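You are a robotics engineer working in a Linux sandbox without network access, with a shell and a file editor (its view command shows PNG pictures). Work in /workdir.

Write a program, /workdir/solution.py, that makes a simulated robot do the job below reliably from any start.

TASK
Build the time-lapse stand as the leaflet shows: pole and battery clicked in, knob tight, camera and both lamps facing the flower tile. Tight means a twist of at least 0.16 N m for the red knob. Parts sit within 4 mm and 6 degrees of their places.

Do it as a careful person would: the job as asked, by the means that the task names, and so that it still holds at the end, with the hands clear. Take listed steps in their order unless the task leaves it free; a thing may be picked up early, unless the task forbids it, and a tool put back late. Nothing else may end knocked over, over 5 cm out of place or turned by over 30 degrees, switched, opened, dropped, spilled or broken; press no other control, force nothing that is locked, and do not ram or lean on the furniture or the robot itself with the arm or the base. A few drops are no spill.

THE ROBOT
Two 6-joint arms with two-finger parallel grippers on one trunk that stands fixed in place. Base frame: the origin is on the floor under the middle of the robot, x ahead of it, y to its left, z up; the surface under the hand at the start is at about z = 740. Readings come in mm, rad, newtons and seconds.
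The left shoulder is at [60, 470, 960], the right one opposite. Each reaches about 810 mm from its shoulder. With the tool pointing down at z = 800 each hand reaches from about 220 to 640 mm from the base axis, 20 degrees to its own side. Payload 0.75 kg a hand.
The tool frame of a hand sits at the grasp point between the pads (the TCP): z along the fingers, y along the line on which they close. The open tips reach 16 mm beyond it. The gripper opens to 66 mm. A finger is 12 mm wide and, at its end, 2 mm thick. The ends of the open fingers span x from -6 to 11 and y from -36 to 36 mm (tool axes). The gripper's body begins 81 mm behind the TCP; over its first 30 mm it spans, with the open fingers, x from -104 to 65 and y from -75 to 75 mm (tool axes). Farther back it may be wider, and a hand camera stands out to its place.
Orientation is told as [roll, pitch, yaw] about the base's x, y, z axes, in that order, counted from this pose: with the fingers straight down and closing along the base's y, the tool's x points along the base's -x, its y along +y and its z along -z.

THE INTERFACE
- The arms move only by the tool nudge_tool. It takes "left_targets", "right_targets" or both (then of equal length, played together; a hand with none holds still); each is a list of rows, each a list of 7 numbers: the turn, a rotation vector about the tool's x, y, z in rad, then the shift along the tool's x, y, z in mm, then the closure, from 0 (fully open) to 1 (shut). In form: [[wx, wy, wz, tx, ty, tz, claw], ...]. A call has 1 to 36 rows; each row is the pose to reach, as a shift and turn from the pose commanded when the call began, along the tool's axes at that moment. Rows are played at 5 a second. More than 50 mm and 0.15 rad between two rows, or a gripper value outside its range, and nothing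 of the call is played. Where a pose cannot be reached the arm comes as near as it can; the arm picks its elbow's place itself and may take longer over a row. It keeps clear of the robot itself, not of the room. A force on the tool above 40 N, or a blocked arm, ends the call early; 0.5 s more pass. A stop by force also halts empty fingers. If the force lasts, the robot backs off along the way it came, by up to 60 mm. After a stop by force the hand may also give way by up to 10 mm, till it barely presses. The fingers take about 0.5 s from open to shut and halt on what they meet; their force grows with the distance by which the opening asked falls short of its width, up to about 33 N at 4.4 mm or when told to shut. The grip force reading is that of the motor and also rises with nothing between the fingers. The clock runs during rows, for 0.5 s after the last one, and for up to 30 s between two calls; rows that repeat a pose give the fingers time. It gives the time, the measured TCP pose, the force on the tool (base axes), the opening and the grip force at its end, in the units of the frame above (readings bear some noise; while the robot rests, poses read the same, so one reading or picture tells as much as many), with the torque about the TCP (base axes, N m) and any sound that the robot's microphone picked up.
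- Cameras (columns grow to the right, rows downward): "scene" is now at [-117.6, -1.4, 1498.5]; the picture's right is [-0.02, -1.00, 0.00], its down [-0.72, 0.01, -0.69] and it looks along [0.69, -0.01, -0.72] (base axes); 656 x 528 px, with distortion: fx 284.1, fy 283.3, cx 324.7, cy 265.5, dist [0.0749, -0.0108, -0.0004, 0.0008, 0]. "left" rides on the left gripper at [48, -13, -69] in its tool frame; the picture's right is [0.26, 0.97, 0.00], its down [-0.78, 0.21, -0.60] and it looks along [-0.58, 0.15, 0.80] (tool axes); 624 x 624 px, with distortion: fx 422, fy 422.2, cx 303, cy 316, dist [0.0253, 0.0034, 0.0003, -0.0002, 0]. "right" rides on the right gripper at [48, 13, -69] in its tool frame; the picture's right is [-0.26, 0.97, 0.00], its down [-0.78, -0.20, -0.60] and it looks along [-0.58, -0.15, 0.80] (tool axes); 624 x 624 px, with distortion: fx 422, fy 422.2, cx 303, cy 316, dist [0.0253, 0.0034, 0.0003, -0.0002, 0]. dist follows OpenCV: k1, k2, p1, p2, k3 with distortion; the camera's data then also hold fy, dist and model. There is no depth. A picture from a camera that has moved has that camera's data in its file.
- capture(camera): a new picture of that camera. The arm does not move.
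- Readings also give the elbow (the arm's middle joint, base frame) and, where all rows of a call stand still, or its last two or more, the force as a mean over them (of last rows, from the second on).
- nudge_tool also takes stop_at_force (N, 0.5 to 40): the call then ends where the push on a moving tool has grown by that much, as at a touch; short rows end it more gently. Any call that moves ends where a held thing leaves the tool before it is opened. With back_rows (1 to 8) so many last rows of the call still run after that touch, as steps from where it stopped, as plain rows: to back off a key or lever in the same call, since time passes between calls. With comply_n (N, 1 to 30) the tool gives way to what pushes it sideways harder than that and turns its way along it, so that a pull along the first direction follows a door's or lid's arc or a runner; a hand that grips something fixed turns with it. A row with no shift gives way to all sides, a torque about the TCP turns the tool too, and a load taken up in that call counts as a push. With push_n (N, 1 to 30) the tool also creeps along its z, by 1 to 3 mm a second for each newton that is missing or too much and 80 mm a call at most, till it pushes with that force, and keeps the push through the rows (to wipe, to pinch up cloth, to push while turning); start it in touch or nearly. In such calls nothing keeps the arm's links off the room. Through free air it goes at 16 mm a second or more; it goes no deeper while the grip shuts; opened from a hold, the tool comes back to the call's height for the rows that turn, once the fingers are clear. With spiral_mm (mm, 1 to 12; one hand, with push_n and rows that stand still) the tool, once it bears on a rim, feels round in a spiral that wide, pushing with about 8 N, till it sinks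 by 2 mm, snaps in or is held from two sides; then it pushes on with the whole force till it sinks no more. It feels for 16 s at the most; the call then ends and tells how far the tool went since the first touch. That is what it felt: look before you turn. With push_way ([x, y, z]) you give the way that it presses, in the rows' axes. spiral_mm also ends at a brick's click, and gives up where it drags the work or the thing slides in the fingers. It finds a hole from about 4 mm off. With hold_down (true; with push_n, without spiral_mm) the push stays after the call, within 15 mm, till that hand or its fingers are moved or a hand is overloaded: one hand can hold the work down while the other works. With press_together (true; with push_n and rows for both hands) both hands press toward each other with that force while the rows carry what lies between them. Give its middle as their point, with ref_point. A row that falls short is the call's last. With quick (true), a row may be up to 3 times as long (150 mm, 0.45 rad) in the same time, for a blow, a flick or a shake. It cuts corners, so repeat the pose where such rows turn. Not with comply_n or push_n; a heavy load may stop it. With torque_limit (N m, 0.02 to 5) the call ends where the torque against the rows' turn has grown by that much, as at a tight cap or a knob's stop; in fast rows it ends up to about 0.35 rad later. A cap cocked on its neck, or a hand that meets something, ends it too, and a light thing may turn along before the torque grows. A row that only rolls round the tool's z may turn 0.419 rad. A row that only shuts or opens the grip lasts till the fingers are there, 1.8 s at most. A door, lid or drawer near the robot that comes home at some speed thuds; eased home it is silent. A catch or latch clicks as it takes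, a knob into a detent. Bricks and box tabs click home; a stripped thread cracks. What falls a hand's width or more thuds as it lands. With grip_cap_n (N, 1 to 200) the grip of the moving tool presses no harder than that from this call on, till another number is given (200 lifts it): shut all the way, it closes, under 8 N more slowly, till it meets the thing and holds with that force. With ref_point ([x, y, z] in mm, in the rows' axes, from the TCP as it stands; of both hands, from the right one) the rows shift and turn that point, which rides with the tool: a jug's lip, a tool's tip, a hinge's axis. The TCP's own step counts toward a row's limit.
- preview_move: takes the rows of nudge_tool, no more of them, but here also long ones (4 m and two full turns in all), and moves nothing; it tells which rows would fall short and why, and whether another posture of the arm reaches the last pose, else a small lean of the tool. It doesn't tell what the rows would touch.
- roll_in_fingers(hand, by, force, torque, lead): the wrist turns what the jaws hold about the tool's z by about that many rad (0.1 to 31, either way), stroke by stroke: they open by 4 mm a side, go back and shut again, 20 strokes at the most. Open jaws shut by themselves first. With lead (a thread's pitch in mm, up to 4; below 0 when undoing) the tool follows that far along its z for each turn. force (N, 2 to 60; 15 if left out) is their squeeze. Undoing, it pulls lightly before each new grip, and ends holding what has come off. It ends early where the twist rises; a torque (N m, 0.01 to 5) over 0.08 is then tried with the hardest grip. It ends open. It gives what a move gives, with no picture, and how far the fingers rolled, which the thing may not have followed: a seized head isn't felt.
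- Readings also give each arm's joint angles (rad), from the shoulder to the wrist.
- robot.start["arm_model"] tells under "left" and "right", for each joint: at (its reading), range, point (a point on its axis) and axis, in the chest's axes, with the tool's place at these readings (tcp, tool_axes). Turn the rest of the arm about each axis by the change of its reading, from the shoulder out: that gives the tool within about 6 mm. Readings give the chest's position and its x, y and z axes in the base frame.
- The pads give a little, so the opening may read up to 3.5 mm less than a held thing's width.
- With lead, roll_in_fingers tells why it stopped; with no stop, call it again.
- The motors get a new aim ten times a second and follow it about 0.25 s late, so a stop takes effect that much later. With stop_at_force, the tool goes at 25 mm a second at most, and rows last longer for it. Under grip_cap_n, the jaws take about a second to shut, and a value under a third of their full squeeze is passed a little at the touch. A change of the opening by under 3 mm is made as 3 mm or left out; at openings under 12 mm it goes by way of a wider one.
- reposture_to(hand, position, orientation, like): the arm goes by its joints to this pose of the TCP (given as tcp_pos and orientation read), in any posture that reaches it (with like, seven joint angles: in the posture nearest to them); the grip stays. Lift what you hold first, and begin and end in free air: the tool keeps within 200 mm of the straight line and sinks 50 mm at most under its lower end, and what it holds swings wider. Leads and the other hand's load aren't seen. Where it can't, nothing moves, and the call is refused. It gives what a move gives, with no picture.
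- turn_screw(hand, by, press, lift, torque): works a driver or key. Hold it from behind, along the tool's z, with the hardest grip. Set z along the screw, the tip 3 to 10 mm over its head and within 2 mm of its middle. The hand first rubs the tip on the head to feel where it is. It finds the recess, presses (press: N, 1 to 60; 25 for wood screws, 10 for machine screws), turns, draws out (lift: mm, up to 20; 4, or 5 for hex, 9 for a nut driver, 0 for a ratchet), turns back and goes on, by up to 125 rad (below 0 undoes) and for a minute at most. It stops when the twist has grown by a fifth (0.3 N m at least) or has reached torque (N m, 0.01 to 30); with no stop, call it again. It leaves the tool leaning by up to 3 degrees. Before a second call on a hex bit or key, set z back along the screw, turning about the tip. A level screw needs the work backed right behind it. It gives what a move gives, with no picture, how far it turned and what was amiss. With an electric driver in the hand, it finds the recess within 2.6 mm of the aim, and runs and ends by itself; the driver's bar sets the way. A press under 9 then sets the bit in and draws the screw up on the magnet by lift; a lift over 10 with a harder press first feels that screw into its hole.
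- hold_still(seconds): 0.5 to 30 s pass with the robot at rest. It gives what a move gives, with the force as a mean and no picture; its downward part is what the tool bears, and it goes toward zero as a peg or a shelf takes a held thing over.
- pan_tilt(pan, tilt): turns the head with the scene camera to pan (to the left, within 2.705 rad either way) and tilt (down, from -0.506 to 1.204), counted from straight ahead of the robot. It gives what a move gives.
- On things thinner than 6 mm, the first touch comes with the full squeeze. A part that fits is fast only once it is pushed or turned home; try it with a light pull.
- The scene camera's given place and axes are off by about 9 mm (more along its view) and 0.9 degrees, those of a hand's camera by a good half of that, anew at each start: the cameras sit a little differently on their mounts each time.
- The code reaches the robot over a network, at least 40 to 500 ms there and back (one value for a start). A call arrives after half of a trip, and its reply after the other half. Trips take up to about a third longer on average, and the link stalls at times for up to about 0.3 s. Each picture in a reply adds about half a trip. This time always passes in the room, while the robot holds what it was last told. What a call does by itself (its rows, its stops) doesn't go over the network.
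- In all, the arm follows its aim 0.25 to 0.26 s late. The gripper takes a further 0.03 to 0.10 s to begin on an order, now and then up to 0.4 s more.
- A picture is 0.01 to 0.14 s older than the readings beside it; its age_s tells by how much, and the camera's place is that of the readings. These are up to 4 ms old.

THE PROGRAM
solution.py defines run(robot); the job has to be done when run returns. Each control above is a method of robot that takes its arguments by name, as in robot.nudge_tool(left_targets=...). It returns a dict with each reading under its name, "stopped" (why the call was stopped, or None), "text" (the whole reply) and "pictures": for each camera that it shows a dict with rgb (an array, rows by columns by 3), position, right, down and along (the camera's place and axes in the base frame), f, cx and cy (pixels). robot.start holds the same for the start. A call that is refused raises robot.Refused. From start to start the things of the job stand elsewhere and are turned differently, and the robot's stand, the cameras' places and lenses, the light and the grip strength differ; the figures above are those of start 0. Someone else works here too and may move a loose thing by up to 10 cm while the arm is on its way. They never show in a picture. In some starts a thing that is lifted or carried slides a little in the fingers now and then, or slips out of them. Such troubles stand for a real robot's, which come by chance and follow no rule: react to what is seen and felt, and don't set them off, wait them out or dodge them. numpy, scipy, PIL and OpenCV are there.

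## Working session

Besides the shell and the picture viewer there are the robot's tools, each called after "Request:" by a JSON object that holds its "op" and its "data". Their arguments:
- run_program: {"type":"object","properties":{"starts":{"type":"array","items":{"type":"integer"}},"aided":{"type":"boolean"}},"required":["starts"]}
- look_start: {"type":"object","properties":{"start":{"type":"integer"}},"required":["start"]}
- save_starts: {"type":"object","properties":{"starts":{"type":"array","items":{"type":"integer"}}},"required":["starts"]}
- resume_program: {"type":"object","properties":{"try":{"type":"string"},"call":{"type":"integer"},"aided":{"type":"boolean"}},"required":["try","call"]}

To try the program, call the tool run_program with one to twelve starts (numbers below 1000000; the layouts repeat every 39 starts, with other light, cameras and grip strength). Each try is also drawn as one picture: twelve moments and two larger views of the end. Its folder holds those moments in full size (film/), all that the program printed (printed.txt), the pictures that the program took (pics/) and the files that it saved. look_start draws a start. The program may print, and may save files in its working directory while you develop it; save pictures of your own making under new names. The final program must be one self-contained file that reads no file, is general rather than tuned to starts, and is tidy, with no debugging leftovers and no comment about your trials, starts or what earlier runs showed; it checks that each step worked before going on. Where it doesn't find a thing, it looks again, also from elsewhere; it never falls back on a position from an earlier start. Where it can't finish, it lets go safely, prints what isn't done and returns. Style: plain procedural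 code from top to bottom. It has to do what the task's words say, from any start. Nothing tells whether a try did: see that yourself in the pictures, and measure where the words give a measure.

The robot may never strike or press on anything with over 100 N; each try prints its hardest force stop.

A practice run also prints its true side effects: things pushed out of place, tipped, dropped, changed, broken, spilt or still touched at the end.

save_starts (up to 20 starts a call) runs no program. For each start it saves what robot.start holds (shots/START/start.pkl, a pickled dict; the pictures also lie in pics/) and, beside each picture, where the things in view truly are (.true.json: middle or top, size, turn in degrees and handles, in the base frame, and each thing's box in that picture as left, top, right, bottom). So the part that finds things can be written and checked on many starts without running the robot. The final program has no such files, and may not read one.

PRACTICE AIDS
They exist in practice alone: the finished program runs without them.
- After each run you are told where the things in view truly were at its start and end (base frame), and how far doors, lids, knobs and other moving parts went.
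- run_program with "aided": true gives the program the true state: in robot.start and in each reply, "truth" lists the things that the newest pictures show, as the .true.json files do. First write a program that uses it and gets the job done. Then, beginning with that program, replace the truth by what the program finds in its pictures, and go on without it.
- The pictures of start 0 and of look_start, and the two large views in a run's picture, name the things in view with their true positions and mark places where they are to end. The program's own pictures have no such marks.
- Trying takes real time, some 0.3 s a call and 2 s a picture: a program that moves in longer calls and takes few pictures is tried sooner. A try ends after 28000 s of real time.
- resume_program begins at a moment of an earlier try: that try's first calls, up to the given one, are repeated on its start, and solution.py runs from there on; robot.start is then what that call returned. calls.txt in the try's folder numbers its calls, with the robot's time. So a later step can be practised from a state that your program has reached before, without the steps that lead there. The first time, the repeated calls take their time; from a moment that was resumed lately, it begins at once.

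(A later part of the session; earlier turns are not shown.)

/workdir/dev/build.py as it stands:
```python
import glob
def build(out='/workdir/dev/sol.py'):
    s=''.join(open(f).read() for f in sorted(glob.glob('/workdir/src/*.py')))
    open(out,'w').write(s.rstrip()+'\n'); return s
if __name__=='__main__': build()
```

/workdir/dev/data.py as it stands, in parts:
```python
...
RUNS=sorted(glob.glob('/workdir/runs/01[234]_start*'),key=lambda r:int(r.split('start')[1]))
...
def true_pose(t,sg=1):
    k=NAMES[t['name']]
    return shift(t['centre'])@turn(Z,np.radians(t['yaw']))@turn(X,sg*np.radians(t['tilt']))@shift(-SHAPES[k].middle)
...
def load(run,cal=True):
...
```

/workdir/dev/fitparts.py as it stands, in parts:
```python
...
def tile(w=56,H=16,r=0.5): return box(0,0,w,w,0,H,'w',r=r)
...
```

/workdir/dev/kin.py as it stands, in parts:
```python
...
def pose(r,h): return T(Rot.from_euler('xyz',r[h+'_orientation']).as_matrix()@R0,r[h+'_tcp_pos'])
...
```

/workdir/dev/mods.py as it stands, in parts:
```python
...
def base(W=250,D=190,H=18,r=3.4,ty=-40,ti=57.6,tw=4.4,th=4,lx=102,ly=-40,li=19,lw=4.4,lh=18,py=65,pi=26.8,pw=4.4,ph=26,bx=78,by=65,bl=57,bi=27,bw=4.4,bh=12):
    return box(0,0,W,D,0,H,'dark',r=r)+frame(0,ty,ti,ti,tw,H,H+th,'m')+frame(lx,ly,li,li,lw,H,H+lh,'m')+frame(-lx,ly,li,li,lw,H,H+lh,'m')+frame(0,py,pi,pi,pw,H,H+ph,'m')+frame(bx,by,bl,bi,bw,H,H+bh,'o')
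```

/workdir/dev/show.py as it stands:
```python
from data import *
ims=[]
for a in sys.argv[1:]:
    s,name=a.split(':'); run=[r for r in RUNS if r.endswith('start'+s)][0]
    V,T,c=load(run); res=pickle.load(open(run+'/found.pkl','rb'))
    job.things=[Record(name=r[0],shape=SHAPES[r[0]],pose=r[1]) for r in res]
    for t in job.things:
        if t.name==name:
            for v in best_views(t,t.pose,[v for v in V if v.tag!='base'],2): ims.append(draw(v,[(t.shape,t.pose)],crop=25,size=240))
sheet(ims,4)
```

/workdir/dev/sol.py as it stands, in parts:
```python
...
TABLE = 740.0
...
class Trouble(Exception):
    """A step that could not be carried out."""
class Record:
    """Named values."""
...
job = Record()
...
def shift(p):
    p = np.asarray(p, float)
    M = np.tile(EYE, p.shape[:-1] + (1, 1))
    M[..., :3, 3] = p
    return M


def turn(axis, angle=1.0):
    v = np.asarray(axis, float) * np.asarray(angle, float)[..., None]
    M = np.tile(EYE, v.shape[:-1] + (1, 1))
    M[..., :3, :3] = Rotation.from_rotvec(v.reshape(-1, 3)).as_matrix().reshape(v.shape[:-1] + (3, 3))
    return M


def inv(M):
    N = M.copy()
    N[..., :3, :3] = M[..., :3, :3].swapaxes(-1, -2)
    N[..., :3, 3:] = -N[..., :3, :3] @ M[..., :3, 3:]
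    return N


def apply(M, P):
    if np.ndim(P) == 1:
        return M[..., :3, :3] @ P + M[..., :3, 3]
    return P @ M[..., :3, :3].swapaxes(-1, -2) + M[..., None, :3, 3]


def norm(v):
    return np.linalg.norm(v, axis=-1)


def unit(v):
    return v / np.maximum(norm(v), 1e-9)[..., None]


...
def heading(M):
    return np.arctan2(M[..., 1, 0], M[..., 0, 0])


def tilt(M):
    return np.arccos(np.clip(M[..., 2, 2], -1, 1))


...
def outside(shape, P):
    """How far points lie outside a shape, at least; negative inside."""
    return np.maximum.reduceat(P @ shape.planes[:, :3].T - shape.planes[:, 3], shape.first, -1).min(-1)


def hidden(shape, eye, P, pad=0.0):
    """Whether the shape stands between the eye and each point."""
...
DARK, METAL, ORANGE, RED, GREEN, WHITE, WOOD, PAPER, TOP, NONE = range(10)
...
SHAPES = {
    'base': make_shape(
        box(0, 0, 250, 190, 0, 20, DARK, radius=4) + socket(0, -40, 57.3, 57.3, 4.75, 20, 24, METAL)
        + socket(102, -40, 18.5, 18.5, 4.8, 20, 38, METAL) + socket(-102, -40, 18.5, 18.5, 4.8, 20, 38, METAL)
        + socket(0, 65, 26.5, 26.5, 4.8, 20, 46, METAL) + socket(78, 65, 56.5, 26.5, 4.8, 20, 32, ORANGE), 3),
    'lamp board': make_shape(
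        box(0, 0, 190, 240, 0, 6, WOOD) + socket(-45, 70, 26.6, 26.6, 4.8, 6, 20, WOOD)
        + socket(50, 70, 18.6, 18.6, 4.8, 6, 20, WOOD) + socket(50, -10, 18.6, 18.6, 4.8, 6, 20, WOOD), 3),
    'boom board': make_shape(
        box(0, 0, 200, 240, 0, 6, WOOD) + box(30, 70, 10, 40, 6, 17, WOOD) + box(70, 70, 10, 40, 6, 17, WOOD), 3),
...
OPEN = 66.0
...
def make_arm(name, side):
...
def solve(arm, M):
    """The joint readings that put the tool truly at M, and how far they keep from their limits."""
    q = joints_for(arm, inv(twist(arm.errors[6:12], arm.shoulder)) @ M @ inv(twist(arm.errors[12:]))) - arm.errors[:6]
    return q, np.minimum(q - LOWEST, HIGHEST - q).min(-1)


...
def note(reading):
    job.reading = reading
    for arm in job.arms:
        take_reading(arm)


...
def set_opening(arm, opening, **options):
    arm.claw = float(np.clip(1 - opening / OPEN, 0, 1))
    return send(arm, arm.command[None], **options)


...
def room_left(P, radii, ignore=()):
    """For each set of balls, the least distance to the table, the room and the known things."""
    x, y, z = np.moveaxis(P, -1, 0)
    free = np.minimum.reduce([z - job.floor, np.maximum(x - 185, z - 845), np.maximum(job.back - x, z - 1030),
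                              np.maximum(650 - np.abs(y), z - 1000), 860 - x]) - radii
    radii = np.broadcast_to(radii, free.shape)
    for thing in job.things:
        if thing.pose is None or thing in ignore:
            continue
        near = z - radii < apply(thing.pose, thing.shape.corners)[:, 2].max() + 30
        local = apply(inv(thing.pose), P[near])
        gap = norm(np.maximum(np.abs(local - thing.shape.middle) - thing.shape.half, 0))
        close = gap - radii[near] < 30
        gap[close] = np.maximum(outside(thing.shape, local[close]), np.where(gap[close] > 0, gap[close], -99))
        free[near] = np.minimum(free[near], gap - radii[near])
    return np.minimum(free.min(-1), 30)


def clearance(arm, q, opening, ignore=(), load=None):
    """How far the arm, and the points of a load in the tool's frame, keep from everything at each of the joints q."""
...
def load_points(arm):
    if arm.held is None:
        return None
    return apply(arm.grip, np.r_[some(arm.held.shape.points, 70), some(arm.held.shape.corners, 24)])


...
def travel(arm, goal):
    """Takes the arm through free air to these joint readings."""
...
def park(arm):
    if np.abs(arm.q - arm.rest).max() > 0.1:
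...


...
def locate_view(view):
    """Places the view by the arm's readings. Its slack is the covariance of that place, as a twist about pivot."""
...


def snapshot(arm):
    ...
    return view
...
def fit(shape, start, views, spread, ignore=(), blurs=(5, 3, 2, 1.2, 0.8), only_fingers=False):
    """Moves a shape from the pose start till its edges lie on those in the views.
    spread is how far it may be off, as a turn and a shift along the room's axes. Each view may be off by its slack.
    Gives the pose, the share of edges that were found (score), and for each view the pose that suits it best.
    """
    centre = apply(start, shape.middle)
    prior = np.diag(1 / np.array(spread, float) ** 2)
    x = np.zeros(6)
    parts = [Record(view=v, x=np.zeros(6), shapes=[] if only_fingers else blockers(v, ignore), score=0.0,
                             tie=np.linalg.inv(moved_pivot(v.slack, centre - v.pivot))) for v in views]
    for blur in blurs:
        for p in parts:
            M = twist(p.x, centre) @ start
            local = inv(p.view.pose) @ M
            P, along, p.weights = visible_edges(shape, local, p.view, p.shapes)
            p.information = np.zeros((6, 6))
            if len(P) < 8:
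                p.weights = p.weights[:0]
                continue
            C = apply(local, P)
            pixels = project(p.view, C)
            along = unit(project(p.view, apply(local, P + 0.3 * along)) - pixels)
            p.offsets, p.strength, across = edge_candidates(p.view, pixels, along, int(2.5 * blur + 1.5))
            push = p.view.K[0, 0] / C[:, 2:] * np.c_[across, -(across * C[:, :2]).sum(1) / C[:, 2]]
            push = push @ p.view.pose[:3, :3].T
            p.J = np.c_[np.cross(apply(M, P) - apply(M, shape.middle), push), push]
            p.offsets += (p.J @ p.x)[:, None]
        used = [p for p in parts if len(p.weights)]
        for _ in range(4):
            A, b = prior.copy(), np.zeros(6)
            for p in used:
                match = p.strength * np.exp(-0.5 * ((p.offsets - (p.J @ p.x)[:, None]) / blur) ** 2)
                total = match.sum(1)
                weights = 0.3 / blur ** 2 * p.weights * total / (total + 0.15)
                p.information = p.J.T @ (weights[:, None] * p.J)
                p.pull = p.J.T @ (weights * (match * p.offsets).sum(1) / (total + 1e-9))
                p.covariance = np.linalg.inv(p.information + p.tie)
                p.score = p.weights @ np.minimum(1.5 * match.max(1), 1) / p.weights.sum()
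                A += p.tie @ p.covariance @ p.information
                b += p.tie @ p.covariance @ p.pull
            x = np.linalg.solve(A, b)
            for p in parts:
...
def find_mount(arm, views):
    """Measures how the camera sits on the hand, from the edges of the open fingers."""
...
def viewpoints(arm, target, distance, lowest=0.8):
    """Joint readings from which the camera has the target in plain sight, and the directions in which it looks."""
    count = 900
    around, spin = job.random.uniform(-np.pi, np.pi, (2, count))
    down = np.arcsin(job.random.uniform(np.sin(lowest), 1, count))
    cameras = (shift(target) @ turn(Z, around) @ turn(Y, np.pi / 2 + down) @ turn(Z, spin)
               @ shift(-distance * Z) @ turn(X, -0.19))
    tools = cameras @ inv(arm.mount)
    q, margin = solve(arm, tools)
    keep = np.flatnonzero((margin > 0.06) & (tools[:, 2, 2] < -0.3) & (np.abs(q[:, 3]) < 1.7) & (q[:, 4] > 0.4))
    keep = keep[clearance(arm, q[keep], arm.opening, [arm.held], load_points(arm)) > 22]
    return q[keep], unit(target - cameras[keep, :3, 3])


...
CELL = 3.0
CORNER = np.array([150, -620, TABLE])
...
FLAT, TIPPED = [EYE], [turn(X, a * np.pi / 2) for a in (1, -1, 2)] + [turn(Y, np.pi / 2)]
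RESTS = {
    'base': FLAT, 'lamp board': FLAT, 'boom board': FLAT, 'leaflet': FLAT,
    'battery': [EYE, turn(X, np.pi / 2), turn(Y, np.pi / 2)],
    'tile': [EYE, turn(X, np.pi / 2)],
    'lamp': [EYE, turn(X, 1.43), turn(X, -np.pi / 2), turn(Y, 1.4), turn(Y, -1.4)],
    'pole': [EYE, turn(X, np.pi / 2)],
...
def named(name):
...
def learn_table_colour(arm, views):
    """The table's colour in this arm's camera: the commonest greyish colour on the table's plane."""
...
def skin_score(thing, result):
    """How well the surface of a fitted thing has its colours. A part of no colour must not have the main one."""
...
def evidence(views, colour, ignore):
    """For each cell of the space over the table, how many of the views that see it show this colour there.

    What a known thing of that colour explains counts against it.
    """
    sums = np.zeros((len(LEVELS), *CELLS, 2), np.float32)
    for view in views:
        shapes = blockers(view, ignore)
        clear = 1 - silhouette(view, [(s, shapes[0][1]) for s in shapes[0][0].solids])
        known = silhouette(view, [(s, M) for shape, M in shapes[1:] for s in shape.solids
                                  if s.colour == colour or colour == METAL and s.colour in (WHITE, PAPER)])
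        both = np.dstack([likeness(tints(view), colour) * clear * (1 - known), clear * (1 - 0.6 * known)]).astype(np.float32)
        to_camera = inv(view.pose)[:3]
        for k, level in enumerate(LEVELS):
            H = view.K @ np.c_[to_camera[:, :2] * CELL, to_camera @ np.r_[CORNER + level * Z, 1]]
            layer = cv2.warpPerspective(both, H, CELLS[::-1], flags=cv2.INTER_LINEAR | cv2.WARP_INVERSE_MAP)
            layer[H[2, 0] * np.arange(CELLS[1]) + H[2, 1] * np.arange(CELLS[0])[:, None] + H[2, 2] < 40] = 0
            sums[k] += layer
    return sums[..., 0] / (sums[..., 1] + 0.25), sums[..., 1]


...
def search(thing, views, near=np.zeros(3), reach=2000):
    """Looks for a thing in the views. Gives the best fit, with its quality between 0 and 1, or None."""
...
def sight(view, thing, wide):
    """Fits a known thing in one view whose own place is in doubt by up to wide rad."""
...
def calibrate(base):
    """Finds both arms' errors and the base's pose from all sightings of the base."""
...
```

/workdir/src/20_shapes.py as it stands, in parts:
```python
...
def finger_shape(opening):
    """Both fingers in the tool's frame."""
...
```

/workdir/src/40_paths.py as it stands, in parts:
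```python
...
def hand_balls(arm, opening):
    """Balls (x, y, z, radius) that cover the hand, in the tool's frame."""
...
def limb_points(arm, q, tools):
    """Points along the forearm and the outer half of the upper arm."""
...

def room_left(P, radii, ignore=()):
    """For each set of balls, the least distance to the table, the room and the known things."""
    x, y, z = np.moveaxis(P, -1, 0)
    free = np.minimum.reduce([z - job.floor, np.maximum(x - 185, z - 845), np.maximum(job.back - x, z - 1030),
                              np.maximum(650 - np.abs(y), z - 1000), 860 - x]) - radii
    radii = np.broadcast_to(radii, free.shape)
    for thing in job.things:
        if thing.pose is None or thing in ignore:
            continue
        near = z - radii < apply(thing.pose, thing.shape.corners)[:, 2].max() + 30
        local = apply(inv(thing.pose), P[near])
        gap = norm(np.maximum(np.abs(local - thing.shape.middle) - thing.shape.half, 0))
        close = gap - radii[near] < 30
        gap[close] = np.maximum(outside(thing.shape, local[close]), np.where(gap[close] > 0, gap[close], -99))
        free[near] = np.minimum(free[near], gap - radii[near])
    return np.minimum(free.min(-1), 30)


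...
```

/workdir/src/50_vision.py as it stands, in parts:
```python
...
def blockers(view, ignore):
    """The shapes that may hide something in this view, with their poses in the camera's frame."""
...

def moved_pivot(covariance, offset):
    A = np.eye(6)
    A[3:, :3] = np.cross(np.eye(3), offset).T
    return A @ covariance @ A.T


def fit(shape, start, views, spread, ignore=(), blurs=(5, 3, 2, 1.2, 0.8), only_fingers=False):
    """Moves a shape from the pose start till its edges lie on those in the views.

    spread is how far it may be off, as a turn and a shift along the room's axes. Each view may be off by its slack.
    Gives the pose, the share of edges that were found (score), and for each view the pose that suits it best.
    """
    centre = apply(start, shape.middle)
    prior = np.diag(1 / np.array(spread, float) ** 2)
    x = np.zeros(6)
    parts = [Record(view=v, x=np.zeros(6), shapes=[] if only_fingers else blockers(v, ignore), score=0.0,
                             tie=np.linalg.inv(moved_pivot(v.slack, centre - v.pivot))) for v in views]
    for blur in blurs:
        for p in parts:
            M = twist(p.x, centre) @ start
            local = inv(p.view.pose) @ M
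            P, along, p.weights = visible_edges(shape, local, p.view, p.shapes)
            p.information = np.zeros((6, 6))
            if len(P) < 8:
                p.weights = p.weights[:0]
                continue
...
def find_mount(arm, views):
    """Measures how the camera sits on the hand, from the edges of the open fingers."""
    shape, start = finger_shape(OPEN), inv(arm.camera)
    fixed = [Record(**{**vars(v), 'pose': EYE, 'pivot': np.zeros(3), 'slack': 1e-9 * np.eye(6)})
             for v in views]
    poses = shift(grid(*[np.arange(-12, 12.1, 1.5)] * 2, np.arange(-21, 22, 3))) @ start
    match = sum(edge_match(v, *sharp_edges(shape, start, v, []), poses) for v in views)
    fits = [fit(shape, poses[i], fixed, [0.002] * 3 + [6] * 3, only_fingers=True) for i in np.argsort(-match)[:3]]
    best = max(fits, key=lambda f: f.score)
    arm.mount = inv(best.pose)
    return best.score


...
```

```bash
cd /workdir; python - <<'E'
s=open('src/50_vision.py').read()
s=s.replace('''    for blur in blurs:
        for p in parts:
            M =''','''    for width in blurs:
        for p in parts:
            p.blur = width * np.clip(240 / norm(centre - p.view.pivot), 1, 2.2)
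            M =''')
s=s.replace("int(2.5 * blur + 1.5))","int(2.5 * p.blur + 1.5))").replace("(p.J @ p.x)[:, None]) / blur) ** 2)","(p.J @ p.x)[:, None]) / p.blur) ** 2)").replace("weights = 0.3 / blur ** 2","weights = 0.3 / p.blur ** 2")
s=s.replace('''    keep = keep[clearance(arm, q[keep], arm.opening, [arm.held], load_points(arm)) > 22]
''','''    for thing in job.things:
        if thing.pose is not None and outside(thing.shape, apply(inv(thing.pose), target)) > 12:
            local = inv(thing.pose)
            keep = keep[~hidden(thing.shape, apply(local, target), apply(local, cameras[keep, :3, 3]), 6)]
    keep = keep[clearance(arm, q[keep], arm.opening, [arm.held], load_points(arm)) > 22]
''')
open('src/50_vision.py','w').write(s)
s=open('src/60_finding.py').read()
s=s.replace("if s.colour == colour or colour == METAL and s.colour in (WHITE, PAPER)])","if s.colour == colour or colour in (METAL, WHITE) and shape.colour in (WHITE, PAPER)])")
open('src/60_finding.py','w').write(s)
E
cat > src/64_survey.py <<'E'
# ---------------------------------------------------------------- looking round

PARTS = ['battery', 'knob', 'tile', 'camera', 'boom', 'pole', 'lamp', 'lamp', 'weight']
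# The least edge score and surface score at which a fit is believed.
LEAST = {'pole': (0.5, 0.0), 'lamp board': (0.45, 0.4), 'weight': (0.62, 0.25), 'tile': (0.68, 0.25),
         'camera': (0.62, 0.25), 'leaflet': (0.6, 0.2)}


def middle(thing):
    return apply(thing.pose, thing.shape.middle)


def nearest_arm(point):
    return job.arms[int(point[1] < 0)]


def look(arm, target, distance, earlier=(), lowest=0.9, bend=0.0):
    """Takes a picture of the target, from above or unlike the earlier ones. bend values unlike joint angles."""
    target = np.asarray(target, float)
    if arm.held is None and arm.opening < OPEN - 3:
        set_opening(arm, OPEN)
    for scale in (1, 1.25, 0.8, 1.6, 2):
        q, ways = viewpoints(arm, target, distance * scale, lowest)
        if len(q):
            break
    else:
        raise Trouble('the %s camera has no free view of %s' % (arm.name, target.round()))
    unlike = [norm(ways - unit(target - v.pivot)) + bend * norm((q - v.q) * [2, 2, 2, 1, 1, 0.5]) for v in earlier]
    worth = (np.min(unlike, 0) if earlier else -2 * ways[:, 2]) - 0.1 * np.abs(q - arm.q).max(1)
    travel(arm, q[worth.argmax()])
    return snapshot(arm)


def look_round(arm, target, distance, count, earlier=(), lowest=0.9):
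    views = list(earlier)
    for _ in range(count):
        views.append(look(arm, target, distance, views, lowest))
    return views


def believed(thing, result):
    score, skin = LEAST.get(thing.name, (0.68, 0.35))
    return result is not None and result.score > score and result.skin >= skin and result.amount > 12


def measure(thing, views, spread=(0.06, 3.0)):
    """Fits a thing near where it is thought to be. Gives the fit, or None if the thing is not there."""
    spread = [0.003, 0.003, spread[0], spread[1], spread[1], 0.7] if RESTS[thing.name] is FLAT else np.repeat(spread, 3)
    result = fit(thing.shape, thing.pose, views, spread, [thing])
    result.skin = skin_score(thing, result)
    return result if believed(thing, result) else None


def place_at(thing, M):
    """Notes a thing's pose. What is built on it goes along."""
    for other in job.things:
        if other.seat is thing:
            place_at(other, M @ inv(thing.pose) @ other.pose)
    thing.pose = M


def calibrate_arm(arm, base):
    """Measures the camera's mount and the arm's errors from views of the base in many postures."""
    views = [snapshot(arm), look(arm, [490, 20 * arm.side, TABLE], 450)]
    find_mount(arm, views)
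    learn_table_colour(arm, views)
    del views[0]
    for attempt in range(14):
        locate_view(views[-1])
        if base.pose is None:
            result = search(base, views[-1:], np.array([490, 0]), 260)
            base.pose = result.pose if result is not None and result.score > 0.6 else None
        sighting = base.pose is not None and sight(views[-1], base, 0.13 if len(arm.sightings) < 3 else 0.05)
        views[-1].maps.clear()
        if sighting and sighting.score > 0.75:
            arm.sightings.append(sighting)
            calibrate(base)
        elif not job.arms[0].sightings:
            base.pose = None
        if len(arm.sightings) == 7:
            return [v for v in views if not locate_view(v)]
        if base.pose is None:
            views.append(look(arm, [490, 0, TABLE], 450, views))
        else:
            views.append(look(arm, middle(base), 300 + 50 * (attempt % 2), views, 0.75, 3.0))
    raise Trouble('the base was not seen well by the %s camera' % arm.name)


def table_edge(views):
    """How far ahead the table begins."""
    top, seen = evidence(views, TOP, ())
    weights = np.minimum(seen[0, 70:-70, :75], 1)
    profile = (top[0, 70:-70, :75] * weights).sum(0) / (weights.sum(0) + 5)
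    return CORNER[0] + CELL * (np.convolve(profile, [1] * 8 + [-1] * 8, 'valid').argmax() + 7.5)


def survey():
    """Calibrates both arms and finds every thing on the table."""
    job.things = [Record(name=name, shape=SHAPES[name], pose=None, seat=None, checked=False, strikes=0)
                  for name in ['base', 'lamp board', 'boom board', 'leaflet'] + PARTS]
    for arm in job.arms:
        park(arm)
    of_base, of_side = [], {}
    for arm in job.arms:
        of_base += calibrate_arm(arm, named('base'))
        y = 270 * arm.side
        of_side[arm.side] = look_round(arm, [470, y, TABLE], 400, 3) + [look(arm, [x, y, TABLE], 380) for x in (630, 360)]
        travel(arm, solve(arm, shift([330, 200 * arm.side, 1100]) @ turn(Z, -0.3 * arm.side) @ turn(Y, np.pi - 0.3))[0])
        of_side[arm.side] += [snapshot(arm), of_base[-7]]
        park(arm)
    both = of_side[1] + of_side[-1]
    for view in both:
        locate_view(view)
    job.edge = table_edge(both)
    for thing in job.things[1:]:
        side = -1 if thing.name in ('boom board', 'tile', 'camera', 'boom') else 1
        if thing.name == 'leaflet':
            result = search(thing, both)
        else:
            result = search(thing, of_side[side], np.array([470, 280 * side]), 220 if 'board' in thing.name else 400)
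        if believed(thing, result):
            thing.pose = result.pose
    if named('leaflet').pose is not None:
        job.back = 860
    job.floor = TABLE
E
cat > dev/wrap.py <<'E'
"""development wrapper: call counter, checkpoints, truth diagnostics"""
import sys,pickle,os,time,glob,json; sys.path.insert(0,'/workdir/dev')
import sol
from sol import *
np.set_printoptions(precision=2,suppress=True,linewidth=180)
NAMES={'stand base':'base','flower tile':'tile','camera boom':'boom','counterweight':'weight','little camera':'camera','little lamp':'lamp','orange battery':'battery','square pole':'pole','red knob':'knob','pole and lamp board':'lamp board','boom and camera board':'boom board','camera stand leaflet':'leaflet'}
LOG=open('log.txt','a')
def log(*a): print('[%d]'%job.robot.n,*a,file=LOG,flush=True)
class Proxy:
    def __init__(s,r,n=0): s.r,s.n,s.start,s.Refused,s.truth=r,n,r.start,r.Refused,None
    def __getattr__(s,k):
        def f(**a):
            out=getattr(s.r,k)(**a); s.n+=1
            if out.get('truth'): s.truth=out['truth']
            if k!='capture':
                extra=[l for l in out['text'].split('\n') if not l.split(':')[0].split(' ')[0].split('_')[0] in('left','right','time','chest','head','') ]
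                if extra or out.get('stopped'): log('   ',k,{x:y for x,y in a.items() if 'targets' not in x},'|',' / '.join(extra)[:420])
            return out
        return f
def checkpoint(tag):
    d={k:v for k,v in vars(job).items() if k not in('robot','reading')}
    pickle.dump((job.robot.n,d),open('ck_%s.pkl'%tag,'wb')); log('checkpoint',tag)
def restore(robot,path):
    n,d=pickle.load(open(path,'rb')); vars(job).update(d)
    for t in job.things: t.shape=SHAPES[t.name]
    if robot is not None:
        job.robot=Proxy(robot,n)
        if 'left_tcp_pos' in robot.start: note(robot.start)
def begin(robot):
    job.robot, job.reading, job.random, job.things = Proxy(robot), robot.start, np.random.default_rng(0), []
    job.floor, job.back = 925, 610
    job.arms = [make_arm('left',1), make_arm('right',-1)]
def where(t):
    return '%s %s yaw %.0f tilt %.0f'%(t.name,middle(t).round(),np.degrees(heading(t.pose)),np.degrees(tilt(t.pose))) if t.pose is not None else t.name+' NONE'
def deg(x): return np.r_[np.degrees(x[:3]),x[3:]].round(1)
E
cat > solution.py <<'E'
import sys; sys.path.insert(0,'/workdir/dev')
from wrap import *
def run(robot):
    t0=time.process_time(); begin(robot); survey(); checkpoint('survey')
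    log('edge',job.edge,'cpu',time.process_time()-t0)
    for t in job.things: log(where(t))
    print([t.name for t in job.things if t.pose is None])
E
python dev/build.py
```

```text
(no output)
```

Request:
{"op": "run_program", "data": {"starts": [0,1,7]}}

```text
start 0: the program ran to its end; ended at 149 s after 63 calls; force stops 0; side effects: none; picture: runs/015_start0/film.png
truly, at the start (base frame, mm): stand base middle [415.0, -11.0, 763.0], turned -89.0 degrees; flower tile middle [305.0, -213.0, 754.0], turned -110.0 degrees; camera boom middle [479.0, -193.0, 765.0], turned -86.0 degrees; counterweight middle [321.0, 266.0, 756.0], turned 87.0 degrees; little camera middle [682.0, -246.0, 758.0], turned 0.0 degrees; little lamp middle [439.0, 257.0, 764.0], turned 67.0 degrees; little lamp middle [440.0, 167.0, 755.0], turned 89.0 degrees; orange battery middle [389.0, 260.0, 759.0], turned -155.0 degrees; square pole middle [490.0, 299.0, 833.0], turned -95.0 degrees; red knob middle [345.0, 175.0, 758.0], turned 26.0 degrees; pole and lamp board middle [416.0, 259.0, 750.0], turned -94.0 degrees; boom and camera board middle [408.0, -265.0, 748.0], turned -90.0 degrees; camera stand leaflet middle [746.0, 109.0, 873.0], turned -108.0 degrees
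truly, at the end (base frame, mm): stand base middle [415.0, -11.0, 763.0], turned -89.0 degrees; flower tile middle [305.0, -213.0, 754.0], turned -110.0 degrees; camera boom middle [479.0, -193.0, 765.0], turned -86.0 degrees; counterweight middle [321.0, 266.0, 756.0], turned 87.0 degrees; little camera middle [682.0, -246.0, 758.0], turned 0.0 degrees; little lamp middle [439.0, 257.0, 764.0], turned 67.0 degrees; little lamp middle [440.0, 167.0, 755.0], turned 89.0 degrees; orange battery middle [389.0, 260.0, 759.0], turned -155.0 degrees; square pole middle [490.0, 299.0, 833.0], turned -95.0 degrees; red knob middle [345.0, 175.0, 758.0], turned 26.0 degrees; boom and camera board middle [408.0, -265.0, 748.0], turned -90.0 degrees; pole and lamp board middle [416.0, 259.0, 750.0], turned -94.0 degrees
[]

start 1: the program ran to its end; ended at 118 s after 60 calls; force stops 0; side effects: none; picture: runs/015_start1/film.png
truly, at the start (base frame, mm): stand base middle [563.0, -59.0, 763.0], turned -88.0 degrees; flower tile middle [539.0, -420.0, 753.0], turned -53.0 degrees; camera boom middle [460.0, -323.0, 765.0], turned -92.0 degrees; counterweight middle [425.0, 220.0, 756.0], turned -66.0 degrees; little camera middle [639.0, -369.0, 758.0], turned 70.0 degrees; little lamp middle [525.0, 202.0, 755.0], turned 107.0 degrees; little lamp middle [533.0, 138.0, 755.0], turned -91.0 degrees; orange battery middle [509.0, 261.0, 764.0], turned -76.0 degrees; square pole middle [586.0, 280.0, 833.0], turned -76.0 degrees; red knob middle [458.0, 151.0, 758.0], turned -76.0 degrees; boom and camera board middle [508.0, -315.0, 748.0], turned -90.0 degrees; pole and lamp board middle [529.0, 219.0, 750.0], turned -76.0 degrees
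truly, at the end (base frame, mm): stand base middle [563.0, -59.0, 763.0], turned -88.0 degrees; flower tile middle [539.0, -420.0, 753.0], turned -53.0 degrees; camera boom middle [460.0, -323.0, 765.0], turned -92.0 degrees; counterweight middle [425.0, 220.0, 756.0], turned -66.0 degrees; little camera middle [639.0, -369.0, 758.0], turned 70.0 degrees; little lamp middle [525.0, 202.0, 755.0], turned 107.0 degrees; little lamp middle [533.0, 138.0, 755.0], turned -91.0 degrees; orange battery middle [509.0, 261.0, 764.0], turned -76.0 degrees; square pole middle [586.0, 280.0, 833.0], turned -76.0 degrees; red knob middle [458.0, 151.0, 758.0], turned -76.0 degrees; boom and camera board middle [508.0, -315.0, 748.0], turned -90.0 degrees
[]

start 7: the program ran to its end; ended at 160 s after 65 calls; force stops 0; side effects: none; picture: runs/015_start7/film.png
truly, at the start (base frame, mm): stand base middle [453.0, -27.0, 763.0], turned -4.0 degrees; flower tile middle [338.0, -326.0, 754.0], turned 59.0 degrees; camera boom middle [450.0, -206.0, 765.0], turned -85.0 degrees; counterweight middle [371.0, 340.0, 756.0], turned -174.0 degrees; little camera middle [599.0, -334.0, 761.0], turned -15.0 degrees; little lamp middle [447.0, 162.0, 760.0], turned -1.0 degrees; little lamp middle [565.0, 205.0, 755.0], turned 2.0 degrees; orange battery middle [482.0, 266.0, 759.0], turned 86.0 degrees; square pole middle [528.0, 295.0, 833.0], turned -90.0 degrees; red knob middle [369.0, 223.0, 758.0], turned -113.0 degrees; pole and lamp board middle [458.0, 250.0, 750.0], turned -90.0 degrees; boom and camera board middle [452.0, -258.0, 748.0], turned -85.0 degrees; camera stand leaflet middle [786.0, -23.0, 873.0], turned -75.0 degrees
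truly, at the end (base frame, mm): stand base middle [453.0, -27.0, 763.0], turned -4.0 degrees; flower tile middle [338.0, -326.0, 754.0], turned 59.0 degrees; camera boom middle [450.0, -206.0, 765.0], turned -85.0 degrees; counterweight middle [371.0, 340.0, 756.0], turned -174.0 degrees; little camera middle [599.0, -334.0, 761.0], turned -15.0 degrees; little lamp middle [447.0, 162.0, 760.0], turned -1.0 degrees; little lamp middle [565.0, 205.0, 755.0], turned 2.0 degrees; orange battery middle [482.0, 266.0, 759.0], turned 86.0 degrees; square pole middle [528.0, 295.0, 833.0], turned -90.0 degrees; red knob middle [369.0, 223.0, 758.0], turned -113.0 degrees; boom and camera board middle [452.0, -258.0, 748.0], turned -85.0 degrees; pole and lamp board middle [458.0, 250.0, 750.0], turned -90.0 degrees
[]
```

```bash
cd /workdir; for r in runs/015*; do cut -c1-150 $r/log.txt | tail -16; done; tail -3 runs/015_start0/calls.txt | cut -c1-200; ls -la runs/015_start0
```

```text
[63] checkpoint survey
[63] edge 196.5 cpu 41.860498166
[63] base [410. -12. 763.] yaw -89 tilt 0
[63] lamp board [414. 258. 749.] yaw -95 tilt 0
[63] boom board [ 402. -266.  748.] yaw -90 tilt 0
[63] leaflet [746. 108. 872.] yaw -108 tilt 0
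[63] battery [384. 261. 753.] yaw -156 tilt 88
[63] knob [339. 174. 753.] yaw 146 tilt 0
[63] tile [ 299. -214.  751.] yaw 70 tilt 1
[63] camera [ 677. -248.  754.] yaw -180 tilt 1
[63] boom [ 473. -194.  763.] yaw -86 tilt 0
[63] pole [486. 298. 831.] yaw -96 tilt 0
[63] lamp [436. 166. 754.] yaw 89 tilt 82
[63] lamp [435. 256. 763.] yaw 67 tilt 81
[63] weight [316. 265. 755.] yaw -53 tilt 1
[60] checkpoint survey
[60] edge 298.5 cpu 39.190351695
[60] base [561. -58. 763.] yaw -88 tilt 0
[60] lamp board [528. 221. 750.] yaw -76 tilt 0
[60] boom board [ 507. -313.  748.] yaw -90 tilt 0
[60] leaflet [ 835. -135.  873.] yaw -83 tilt 0
[60] battery [508. 263. 758.] yaw 103 tilt 2
[60] knob [457. 152. 756.] yaw -136 tilt 3
[60] tile [ 540. -419.  750.] yaw -144 tilt 9
[60] camera [ 639. -367.  757.] yaw 70 tilt 0
[60] boom [ 459. -322.  764.] yaw -91 tilt 0
[60] pole [586. 281. 831.] yaw -76 tilt 0
[60] lamp [524. 204. 754.] yaw 108 tilt 82
[60] lamp [531. 140. 755.] yaw -91 tilt 82
[60] weight [423. 221. 755.] yaw -150 tilt 2
[65] checkpoint survey
[65] edge 250.5 cpu 39.350601187
[65] base [455. -17. 763.] yaw -3 tilt 0
[65] lamp board [453. 261. 749.] yaw -89 tilt 0
[65] boom board [ 457. -248.  748.] yaw -84 tilt 0
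[65] leaflet [792.  -8. 872.] yaw -74 tilt 0
[65] battery [478. 277. 753.] yaw -93 tilt 90
[65] knob [365. 232. 756.] yaw 8 tilt 0
[65] tile [ 344. -319.  750.] yaw -120 tilt 2
[65] camera [ 606. -322.  759.] yaw -14 tilt 30
[65] boom [ 454. -196.  763.] yaw -84 tilt 0
[65] pole [524. 308. 830.] yaw -88 tilt 0
[65] lamp [444. 173. 758.] yaw -0 tilt 95
[65] lamp [562. 217. 754.] yaw 3 tilt 82
[65] weight [365. 349. 756.] yaw 58 tilt 0
61 146.4 s nudge_tool
62 146.7 s capture
63 149.3 s nudge_tool
total 2020
drwxr-xr-x  4 agent agent    4096 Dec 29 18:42 .
drwxr-xr-x 42 agent agent    4096 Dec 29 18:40 ..
-rw-r--r--  1 agent agent    1248 Jan  1  1970 calls.txt
-rw-r--r--  1 agent agent 1056305 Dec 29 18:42 ck_survey.pkl
drwxr-xr-x  2 agent agent    4096 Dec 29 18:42 film
-rw-r--r--  1 agent agent  976423 Jan  1  1970 film.png
-rw-r--r--  1 agent agent     639 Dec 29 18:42 log.txt
drwxr-xr-x  2 agent agent    4096 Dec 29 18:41 pics
-rw-r--r--  1 agent agent       3 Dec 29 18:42 printed.txt
-rw-r--r--  1 agent agent     305 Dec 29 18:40 solution.py
```

```bash
cd /workdir; cat > /tmp/t.py <<'E'
import sys; sys.path.insert(0,'/workdir/dev')
from data import *
D={}
for run in RUNS:
    c=pickle.load(open(run+'/cal.pkl','rb')); L=json.load(open(run+'/log.json')); T=[t for ts in L['truth'].values() for t in ts]
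    G=c['base']@inv(true_pose([t for t in T if t['name']=='stand base'][0]))
    for r in pickle.load(open(run+'/found.pkl','rb')):
        d=[apply(r[1],SHAPES[r[0]].middle)-apply(G,np.array(t['centre'])) for t in T if NAMES[t['name']]==r[0]]
        if d: D.setdefault(r[0],[]).append(min(d,key=norm))
for k,v in D.items(): print(k,np.median(v,0),np.percentile(np.abs(v-np.median(v,0)),68,axis=0))
E
python /tmp/t.py; python dev/show.py 0:battery 1:battery 7:battery 0:knob 0:tile 0:camera
```

```text
base [ 0.1   0.13 -0.14] [0.27 0.27 0.86]
lamp board [ 1.53  0.3  -0.48] [1.81 0.67 1.13]
boom board [-0.02 -0.1  -0.48] [1.55 0.69 0.48]
leaflet [ 5.9   0.33 -0.98] [1.62 1.6  0.41]
battery [ 0.66  0.24 -4.79] [1.2  1.48 0.53]
knob [ 0.39  0.04 -2.35] [1.07 0.73 0.94]
tile [-0.55 -0.64 -3.06] [2.24 1.09 1.02]
camera [ 1.12 -0.44 -2.74] [1.96 0.65 1.42]
boom [-0.09 -0.28 -1.09] [1.16 0.8  0.68]
pole [ 0.63  0.24 -2.46] [1.38 0.74 0.66]
lamp [ 0.16  0.04 -1.03] [1.05 0.61 0.79]
weight [-0.04  0.1  -0.32] [1.39 0.78 0.96]
```

View /tmp/a.png

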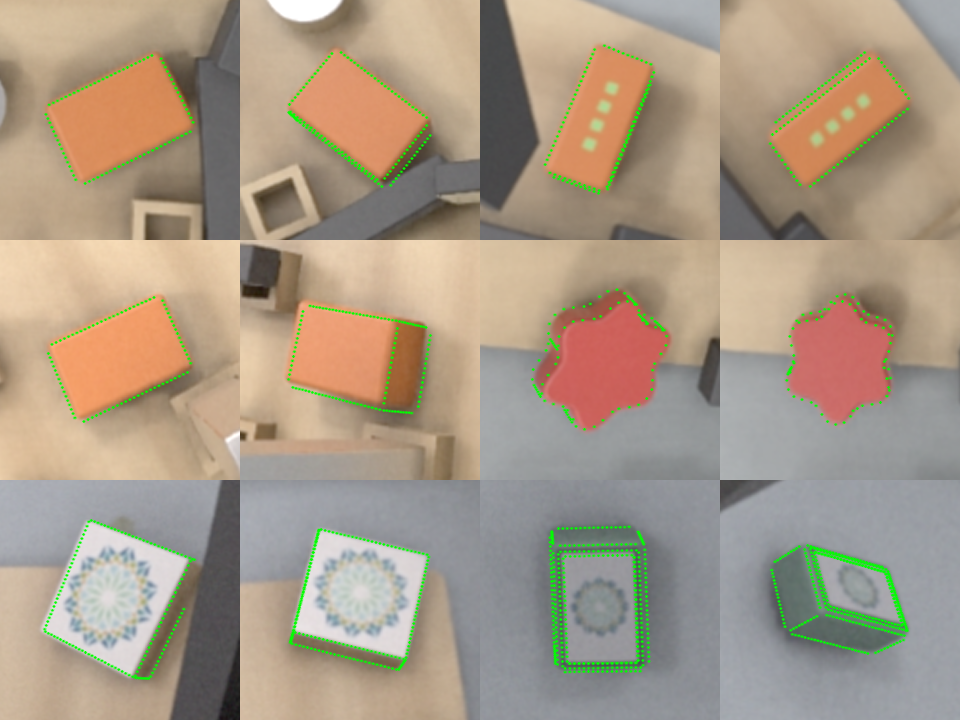

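```bash
cd /workdir; python - <<'E'
s=open('src/50_vision.py').read()
s=s.replace('''    parts = [Record(view=v, x=np.zeros(6), shapes=[] if only_fingers else blockers(v, ignore), score=0.0,
                             tie=np.linalg.inv(moved_pivot(v.slack, centre - v.pivot))) for v in views]
''','''    parts = [Record(view=v, x=np.zeros(6), shapes=blockers(v, ignore) if shapes is None else shapes, score=0.0,
                    tie=np.linalg.inv(slack_at(v, centre, norm(shape.half)))) for v in views]
''').replace("only_fingers=False","shapes=None").replace("only_fingers=True","shapes=[]")
a=s.index('def moved_pivot'); b=s.index('def fit(')
s=s[:a]+'''def slack_at(view, centre, size):
    """The view's slack as a twist about centre. Blur makes a thing of this size seem nearer or farther, too."""
    offset = centre - view.pivot
    A = np.eye(6)
    A[3:, :3] = np.cross(np.eye(3), offset).T
    deeper = np.r_[0, 0, 0, offset] * norm(offset) / (1.3 * view.K[0, 0] * size) * (view.slack[0, 0] > 1e-8)
    return A @ view.slack @ A.T + np.outer(deeper, deeper)


'''+s[b:]
open('src/50_vision.py','w').write(s)
E
cat > src/70_planning.py <<'E'
# ---------------------------------------------------------------- choosing grasps

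def level(angle):
    return np.array([np.cos(angle), np.sin(angle), 0])


# Where a thing can be held: the point between the pads, the closing line, the width there,
# how far the finger tips reach past the point, and a cost.
HOLDS = {
    'base': [((0, 65, 39), axis, 36.1, 8, 0) for axis in (X, Y)]
            + [((x, -40, 32), axis, 28.1, 7, 0.2) for x in (-102, 102) for axis in (X, Y)],
    'battery': [((0, 0, 25), Y, 26, 9, 0), ((0, 0, 18), Y, 26, 9, 0.1), ((0, 0, 18), Z, 36, 9, 0.2),
                ((0, 0, 23), X, 56, 8, 0.7), ((0, 0, 18), X, 56, 8, 0.8), ((0, 0, 28), X, 56, 8, 0.9),
                ((18, 0, 18), Y, 26, 9, 0.6), ((-18, 0, 18), Y, 26, 9, 0.6)],
    'tile': [((0, 0, 12), axis, 56, 5.5, 0.3) for axis in (X, Y)]
            + [(18 * level(a) + 8 * Z, Z, 16, 9, 1) for a in np.arange(4) * np.pi / 2],
    'lamp': [((0, 0, z), axis, 18, 8, cost) for z, cost in ((38, 0.5), (52, 0.2), (66, 0)) for axis in (X, Y)]
            + [(apply(LAMP_HEAD, -3 * Z), X, 44, 8, 0.4), (apply(LAMP_HEAD, 4 * Z), LAMP_HEAD[:3, 1], 13.7, 9, 0.7)],
    'pole': [((0, 0, z), axis, 26, 9, cost) for z, cost in ((70, 0.3), (100, 0.1), (127, 0)) for axis in (X, Y)]
            + [((0, 0, 153), axis, 16, 8, 0.4) for axis in (X, Y)],
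    'boom': [((0, 0, 13), X, 32, 9, 0), ((0, -32, 10), X, 22, 7, 1.2), ((0, 0, 22), Y, 32, 4.5, 2)],
    'knob': [((0, 0, 19), level(a + np.pi / 6), 35.3, 8, 0) for a in LOBES[:3]]
            + [((0, 0, 19), level(a), 39, 8, 0.8) for a in LOBES[:3]] + [((0, 0, 12), Z, 24.7, 6, 1.5)],
    'camera': [((0, 0, 28), Y, 40, 8, 0), ((0, 0, 23), Y, 40, 9, 0.1), ((0, 0, 28), X, 56, 8, 0.7),
               ((0, 0, 23), X, 56, 8, 0.8)] + [((x, 0, 23), Z, 26.8, 8, 1) for x in (-20, 20)],
    'weight': [((0, 0, 12), level(a), 38, 8, 0) for a in np.arange(6) * np.pi / 6]
              + [(12 * level(a) + 10 * Z, Z, 20, 6, 1) for a in LOBES],
}
PAD_X, TIP = 4.0, 15.8
STAND_OFF, LIFT = 45.0, 40.0
NEVER = 1e3
GRASPS = {}


def grasps_of(thing):
    """All poses of the tool in a thing's frame at which the hand fits round it, with their widths and costs."""
    if thing.name not in GRASPS:
        rows = []
        for point, axis, width, bite, cost in HOLDS[thing.name]:
            along = unit(np.cross(axis, Z if abs(axis[2]) < 0.9 else X))
            fingers, balls = finger_shape(width + 2), [hand_balls(arm, width + 2) for arm in job.arms]
            for closing in (axis, -axis):
                frame = shift(point)
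                frame[:3, :3] = np.array([along, closing, np.cross(along, closing)]).T
                for G in frame @ turn(Y, np.radians(np.arange(0, 360, 7.5))) @ shift([-PAD_X, 0, bite - TIP]):
                    inside = apply(inv(G), thing.shape.points)
                    if (all((outside(thing.shape, apply(G, b[:, :3])) > b[:, 3]).all() for b in balls)
                            and outside(fingers, inside).min() > 0):
                        rows.append((G, width, cost))
        GRASPS[thing.name] = Record(poses=np.array([r[0] for r in rows]), widths=np.array([r[1] for r in rows]),
                                    costs=np.array([r[2] for r in rows]))
    return GRASPS[thing.name]


def reach_cost(arm, tools):
    """How awkward tool poses are for the arm, and its joints there."""
    q, margin = solve(arm, tools)
    cost = 0.06 / np.maximum(margin, 0.01) + 1.2 * (1 - tools[..., 2, 2] ** 2) + 0.15 * q[..., 3] ** 2
    return np.where(margin > 0.02, cost, NEVER), q


def grasp_room(arm, tools, opening, ignore):
    """The room round the hand at each pose; it counts for less the farther it is from the finger tips."""
    balls = hand_balls(arm, opening)
    scale = 1 + np.maximum(10 - balls[:, 2], 0) / 45
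    room = (room_left(apply(tools, balls[:, :3]), balls[:, 3], ignore, each=True) / scale).min(-1)
    edges = np.concatenate([apply(t.pose, t.shape.points) for t in job.things if t.pose is not None and t not in ignore])
    edges = edges[norm(edges - tools[:, :3, 3].mean(0)) < 120]
    open_ones = np.flatnonzero(room > 0)
    if len(edges) and len(open_ones):
        gaps = outside(finger_shape(opening), apply(inv(tools[open_ones]), edges[:: len(edges) // 400 + 1]))
        room[open_ones] = np.minimum(room[open_ones], gaps.min(-1))
    return room


def room_cost(arm, thing, M, chosen, ignore=()):
    """What it costs, in room and reach on the way in and out, to hold a thing at M with these grasps."""
    grasps = grasps_of(thing)
    tools, widths = M @ grasps.poses[chosen], grasps.widths[chosen]
    back, above = tools @ shift(-STAND_OFF * Z), shift(LIFT * Z) @ tools
    room = np.full(len(tools), 30.0)
    for width in set(widths):
        for poses, opening in ((tools, gape(width)), (tools, width), (tools @ shift(-20 * Z), gape(width)),
                               (back, OPEN), (above, width)):
            i = np.flatnonzero((widths == width) & (room > 0.8))
            if len(i):
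                room[i] = np.minimum(room[i], grasp_room(arm, poses[i], opening, [thing, *ignore]))
    q, margin = solve(arm, np.array([tools, back, above]))
    limbs = room_left(limb_points(arm, q[0], tools), 42.0, [thing])
    good = (room > 0.8) & (limbs > 10) & (margin.min(0) > -0.03) & (np.ptp(q, axis=0).max(-1) < 0.9)
    return np.where(good, 2.5 / (np.maximum(room, 0) + 0.3) + 10 * np.maximum(0.04 - margin.min(0), 0), NEVER)


def gape(width):
    return min(width + 11, OPEN)


def plan_moves(thing, goals, stops=(), ignore=()):
    """The cheapest way of bringing a thing to one of the goal places, by way of up to three of the stops.

    Gives its cost and its moves, each an arm, a grasp and a place.
    """
    grasps = grasps_of(thing)
    places = [Record(pose=thing.pose, cost=0.0), *goals, *stops]
    poses, risks = np.array([p.pose for p in places]), np.array([p.cost for p in places])
    count = len(grasps.poses)
    costs = np.full((len(places), 2, count), NEVER, np.float32)
    p, g = np.nonzero(poses[:, 2, :3] @ grasps.poses[:, :3, 2].T < -0.35)
    for a, arm in enumerate(job.arms):
        near = norm(poses[p, :3, 3] - arm.shoulder) < 850
        costs[p[near], a, g[near]] = reach_cost(arm, poses[p[near]] @ grasps.poses[g[near]])[0]
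    for i, goal in enumerate(goals):
        costs[1 + i] += goal.fussy(poses[1 + i] @ grasps.poses)
    costs[0] += np.array([penalty(thing, arm, grasps) for arm in job.arms])
    examined = set()
    flat, each = costs.reshape(len(places), -1), np.tile(grasps.costs, 2) + 2
    for _ in range(400):
        arrive, steps = np.r_[0, [NEVER] * (len(places) - 1)], []
        for _ in range(4 if len(stops) else 1):
            lifted = arrive[:, None] + flat
            source = lifted.argmin(0)
            lowered = lifted.min(0) + each + flat
            arrive = lowered.min(1) + risks
            arrive[0] = NEVER
            steps.append((arrive.copy(), lowered.argmin(1), source))
            arrive[1:1 + len(goals)] = NEVER
        total, last, end = min((s[0][1 + i], k, 1 + i) for k, s in enumerate(steps) for i in range(len(goals)))
        if total >= NEVER:
            break
        moves, doubtful = [], set()
        for _, grasp, source in steps[last::-1]:
            a, g = divmod(grasp[end], count)
            moves.insert(0, Record(arm=job.arms[a], grasp=g, place=places[end]))
            doubtful |= {(end, a), (source[grasp[end]], a)} - examined
            end = source[grasp[end]]
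        if not doubtful:
            return total, moves
        for i, a in doubtful:
            chosen = np.flatnonzero(costs[i, a] < NEVER)
            costs[i, a, chosen] += room_cost(job.arms[a], thing, poses[i], chosen, ignore)
        examined |= doubtful
    return NEVER, []


def penalty(thing, arm, grasps):
    """What is added to grasps like those that have failed on this thing."""
    extra = np.zeros(len(grasps.poses))
    for failed_arm, failed in thing.failures:
        alike = np.abs(grasps.poses[:, :3, 1] @ grasps.poses[failed, :3, 1]) > 0.9
        alike &= norm(grasps.poses[:, :3, 3] - grasps.poses[failed, :3, 3]) < 8
        extra += alike * (0.7 + 0.5 * (failed_arm is arm) * (grasps.poses[:, :3, 0] @ grasps.poses[failed, :3, 0] > 0.9))
    return extra
E
python - <<'E'
s=open('/workdir/src/40_paths.py').read()
s=s.replace('def room_left(P, radii, ignore=()):\n    """For each set of balls, the least','def room_left(P, radii, ignore=(), each=False):\n    """For each set of balls, or each ball, the least')
s=s.replace("    return np.minimum(free.min(-1), 30)","    return np.minimum(free if each else free.min(-1), 30)")
open('/workdir/src/40_paths.py','w').write(s)
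s=open('/workdir/src/64_survey.py').read()
s=s.replace("checked=False, strikes=0)","failures=[])")
open('/workdir/src/64_survey.py','w').write(s)
E
cat > /tmp/t.py <<'E'
import os,sys; os.chdir('/tmp'); sys.path.insert(0,'/workdir/dev'); import build; build.build()
from wrap import *
restore(None,'/workdir/runs/015_start0/ck_survey.pkl')
for t in job.things: t.failures=[]
b=named('base')
for name,locs in (('battery',[shift([78,65,20])@turn(Z,k*np.pi) for k in range(2)]),('tile',[shift([0,-40,20])@turn(Z,k*np.pi/2) for k in range(4)]),('lamp',[shift([102,-40,20])@turn(Z,-np.pi/2),shift([-102,-40,20])@turn(Z,np.pi/2)]),('pole',[shift([0,65,20])@turn(Z,k*np.pi/2) for k in range(4)]),('boom',[shift([0,65,160])]),('knob',[shift([0,65,194])]),('camera',[shift([0,-40,154])]),('weight',[shift([0,117,170])])):
  for t in job.things:
    if t.name!=name: continue
    t0=time.time(); g=grasps_of(t); t1=time.time()
    if name in('battery','knob','tile','camera'): t.pose=shift((6 if name=='battery' else 3)*Z)@t.pose
    c,m=plan_moves(t,[Record(pose=b.pose@l,cost=0,fussy=lambda T:0) for l in locs])
    print(name,len(g.poses),'%.1fs %.1fs'%(t1-t0,time.time()-t1),round(c,1),[(x.arm.name,g.widths[x.grasp],np.degrees(np.pi-tilt(t.pose@g.poses[x.grasp])).round(),np.degrees(np.pi-tilt(x.place.pose@g.poses[x.grasp])).round()) for x in m])
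E
python /tmp/t.py
```

```text
battery 768 0.1s 0.0s 1000.0 []
tile 576 0.1s 0.2s 4.0 [('right', np.int64(56), np.float64(1.0), np.float64(0.0))]
lamp 534 0.1s 0.2s 4.9 [('left', np.float64(18.0), np.float64(14.0), np.float64(68.0))]
lamp 534 0.0s 0.1s 1000.0 []
pole 556 0.1s 0.3s 3.6 [('left', np.int64(26), np.float64(22.0), np.float64(22.0))]
boom 123 0.1s 0.1s 4.6 [('right', np.int64(32), np.float64(23.0), np.float64(22.0))]
knob 672 0.2s 0.2s 3.8 [('left', np.float64(35.3), np.float64(30.0), np.float64(30.0))]
camera 488 0.1s 0.1s 4.0 [('right', np.float64(40.0), np.float64(23.0), np.float64(22.0))]
weight 1152 0.2s 0.1s 1000.0 []
```

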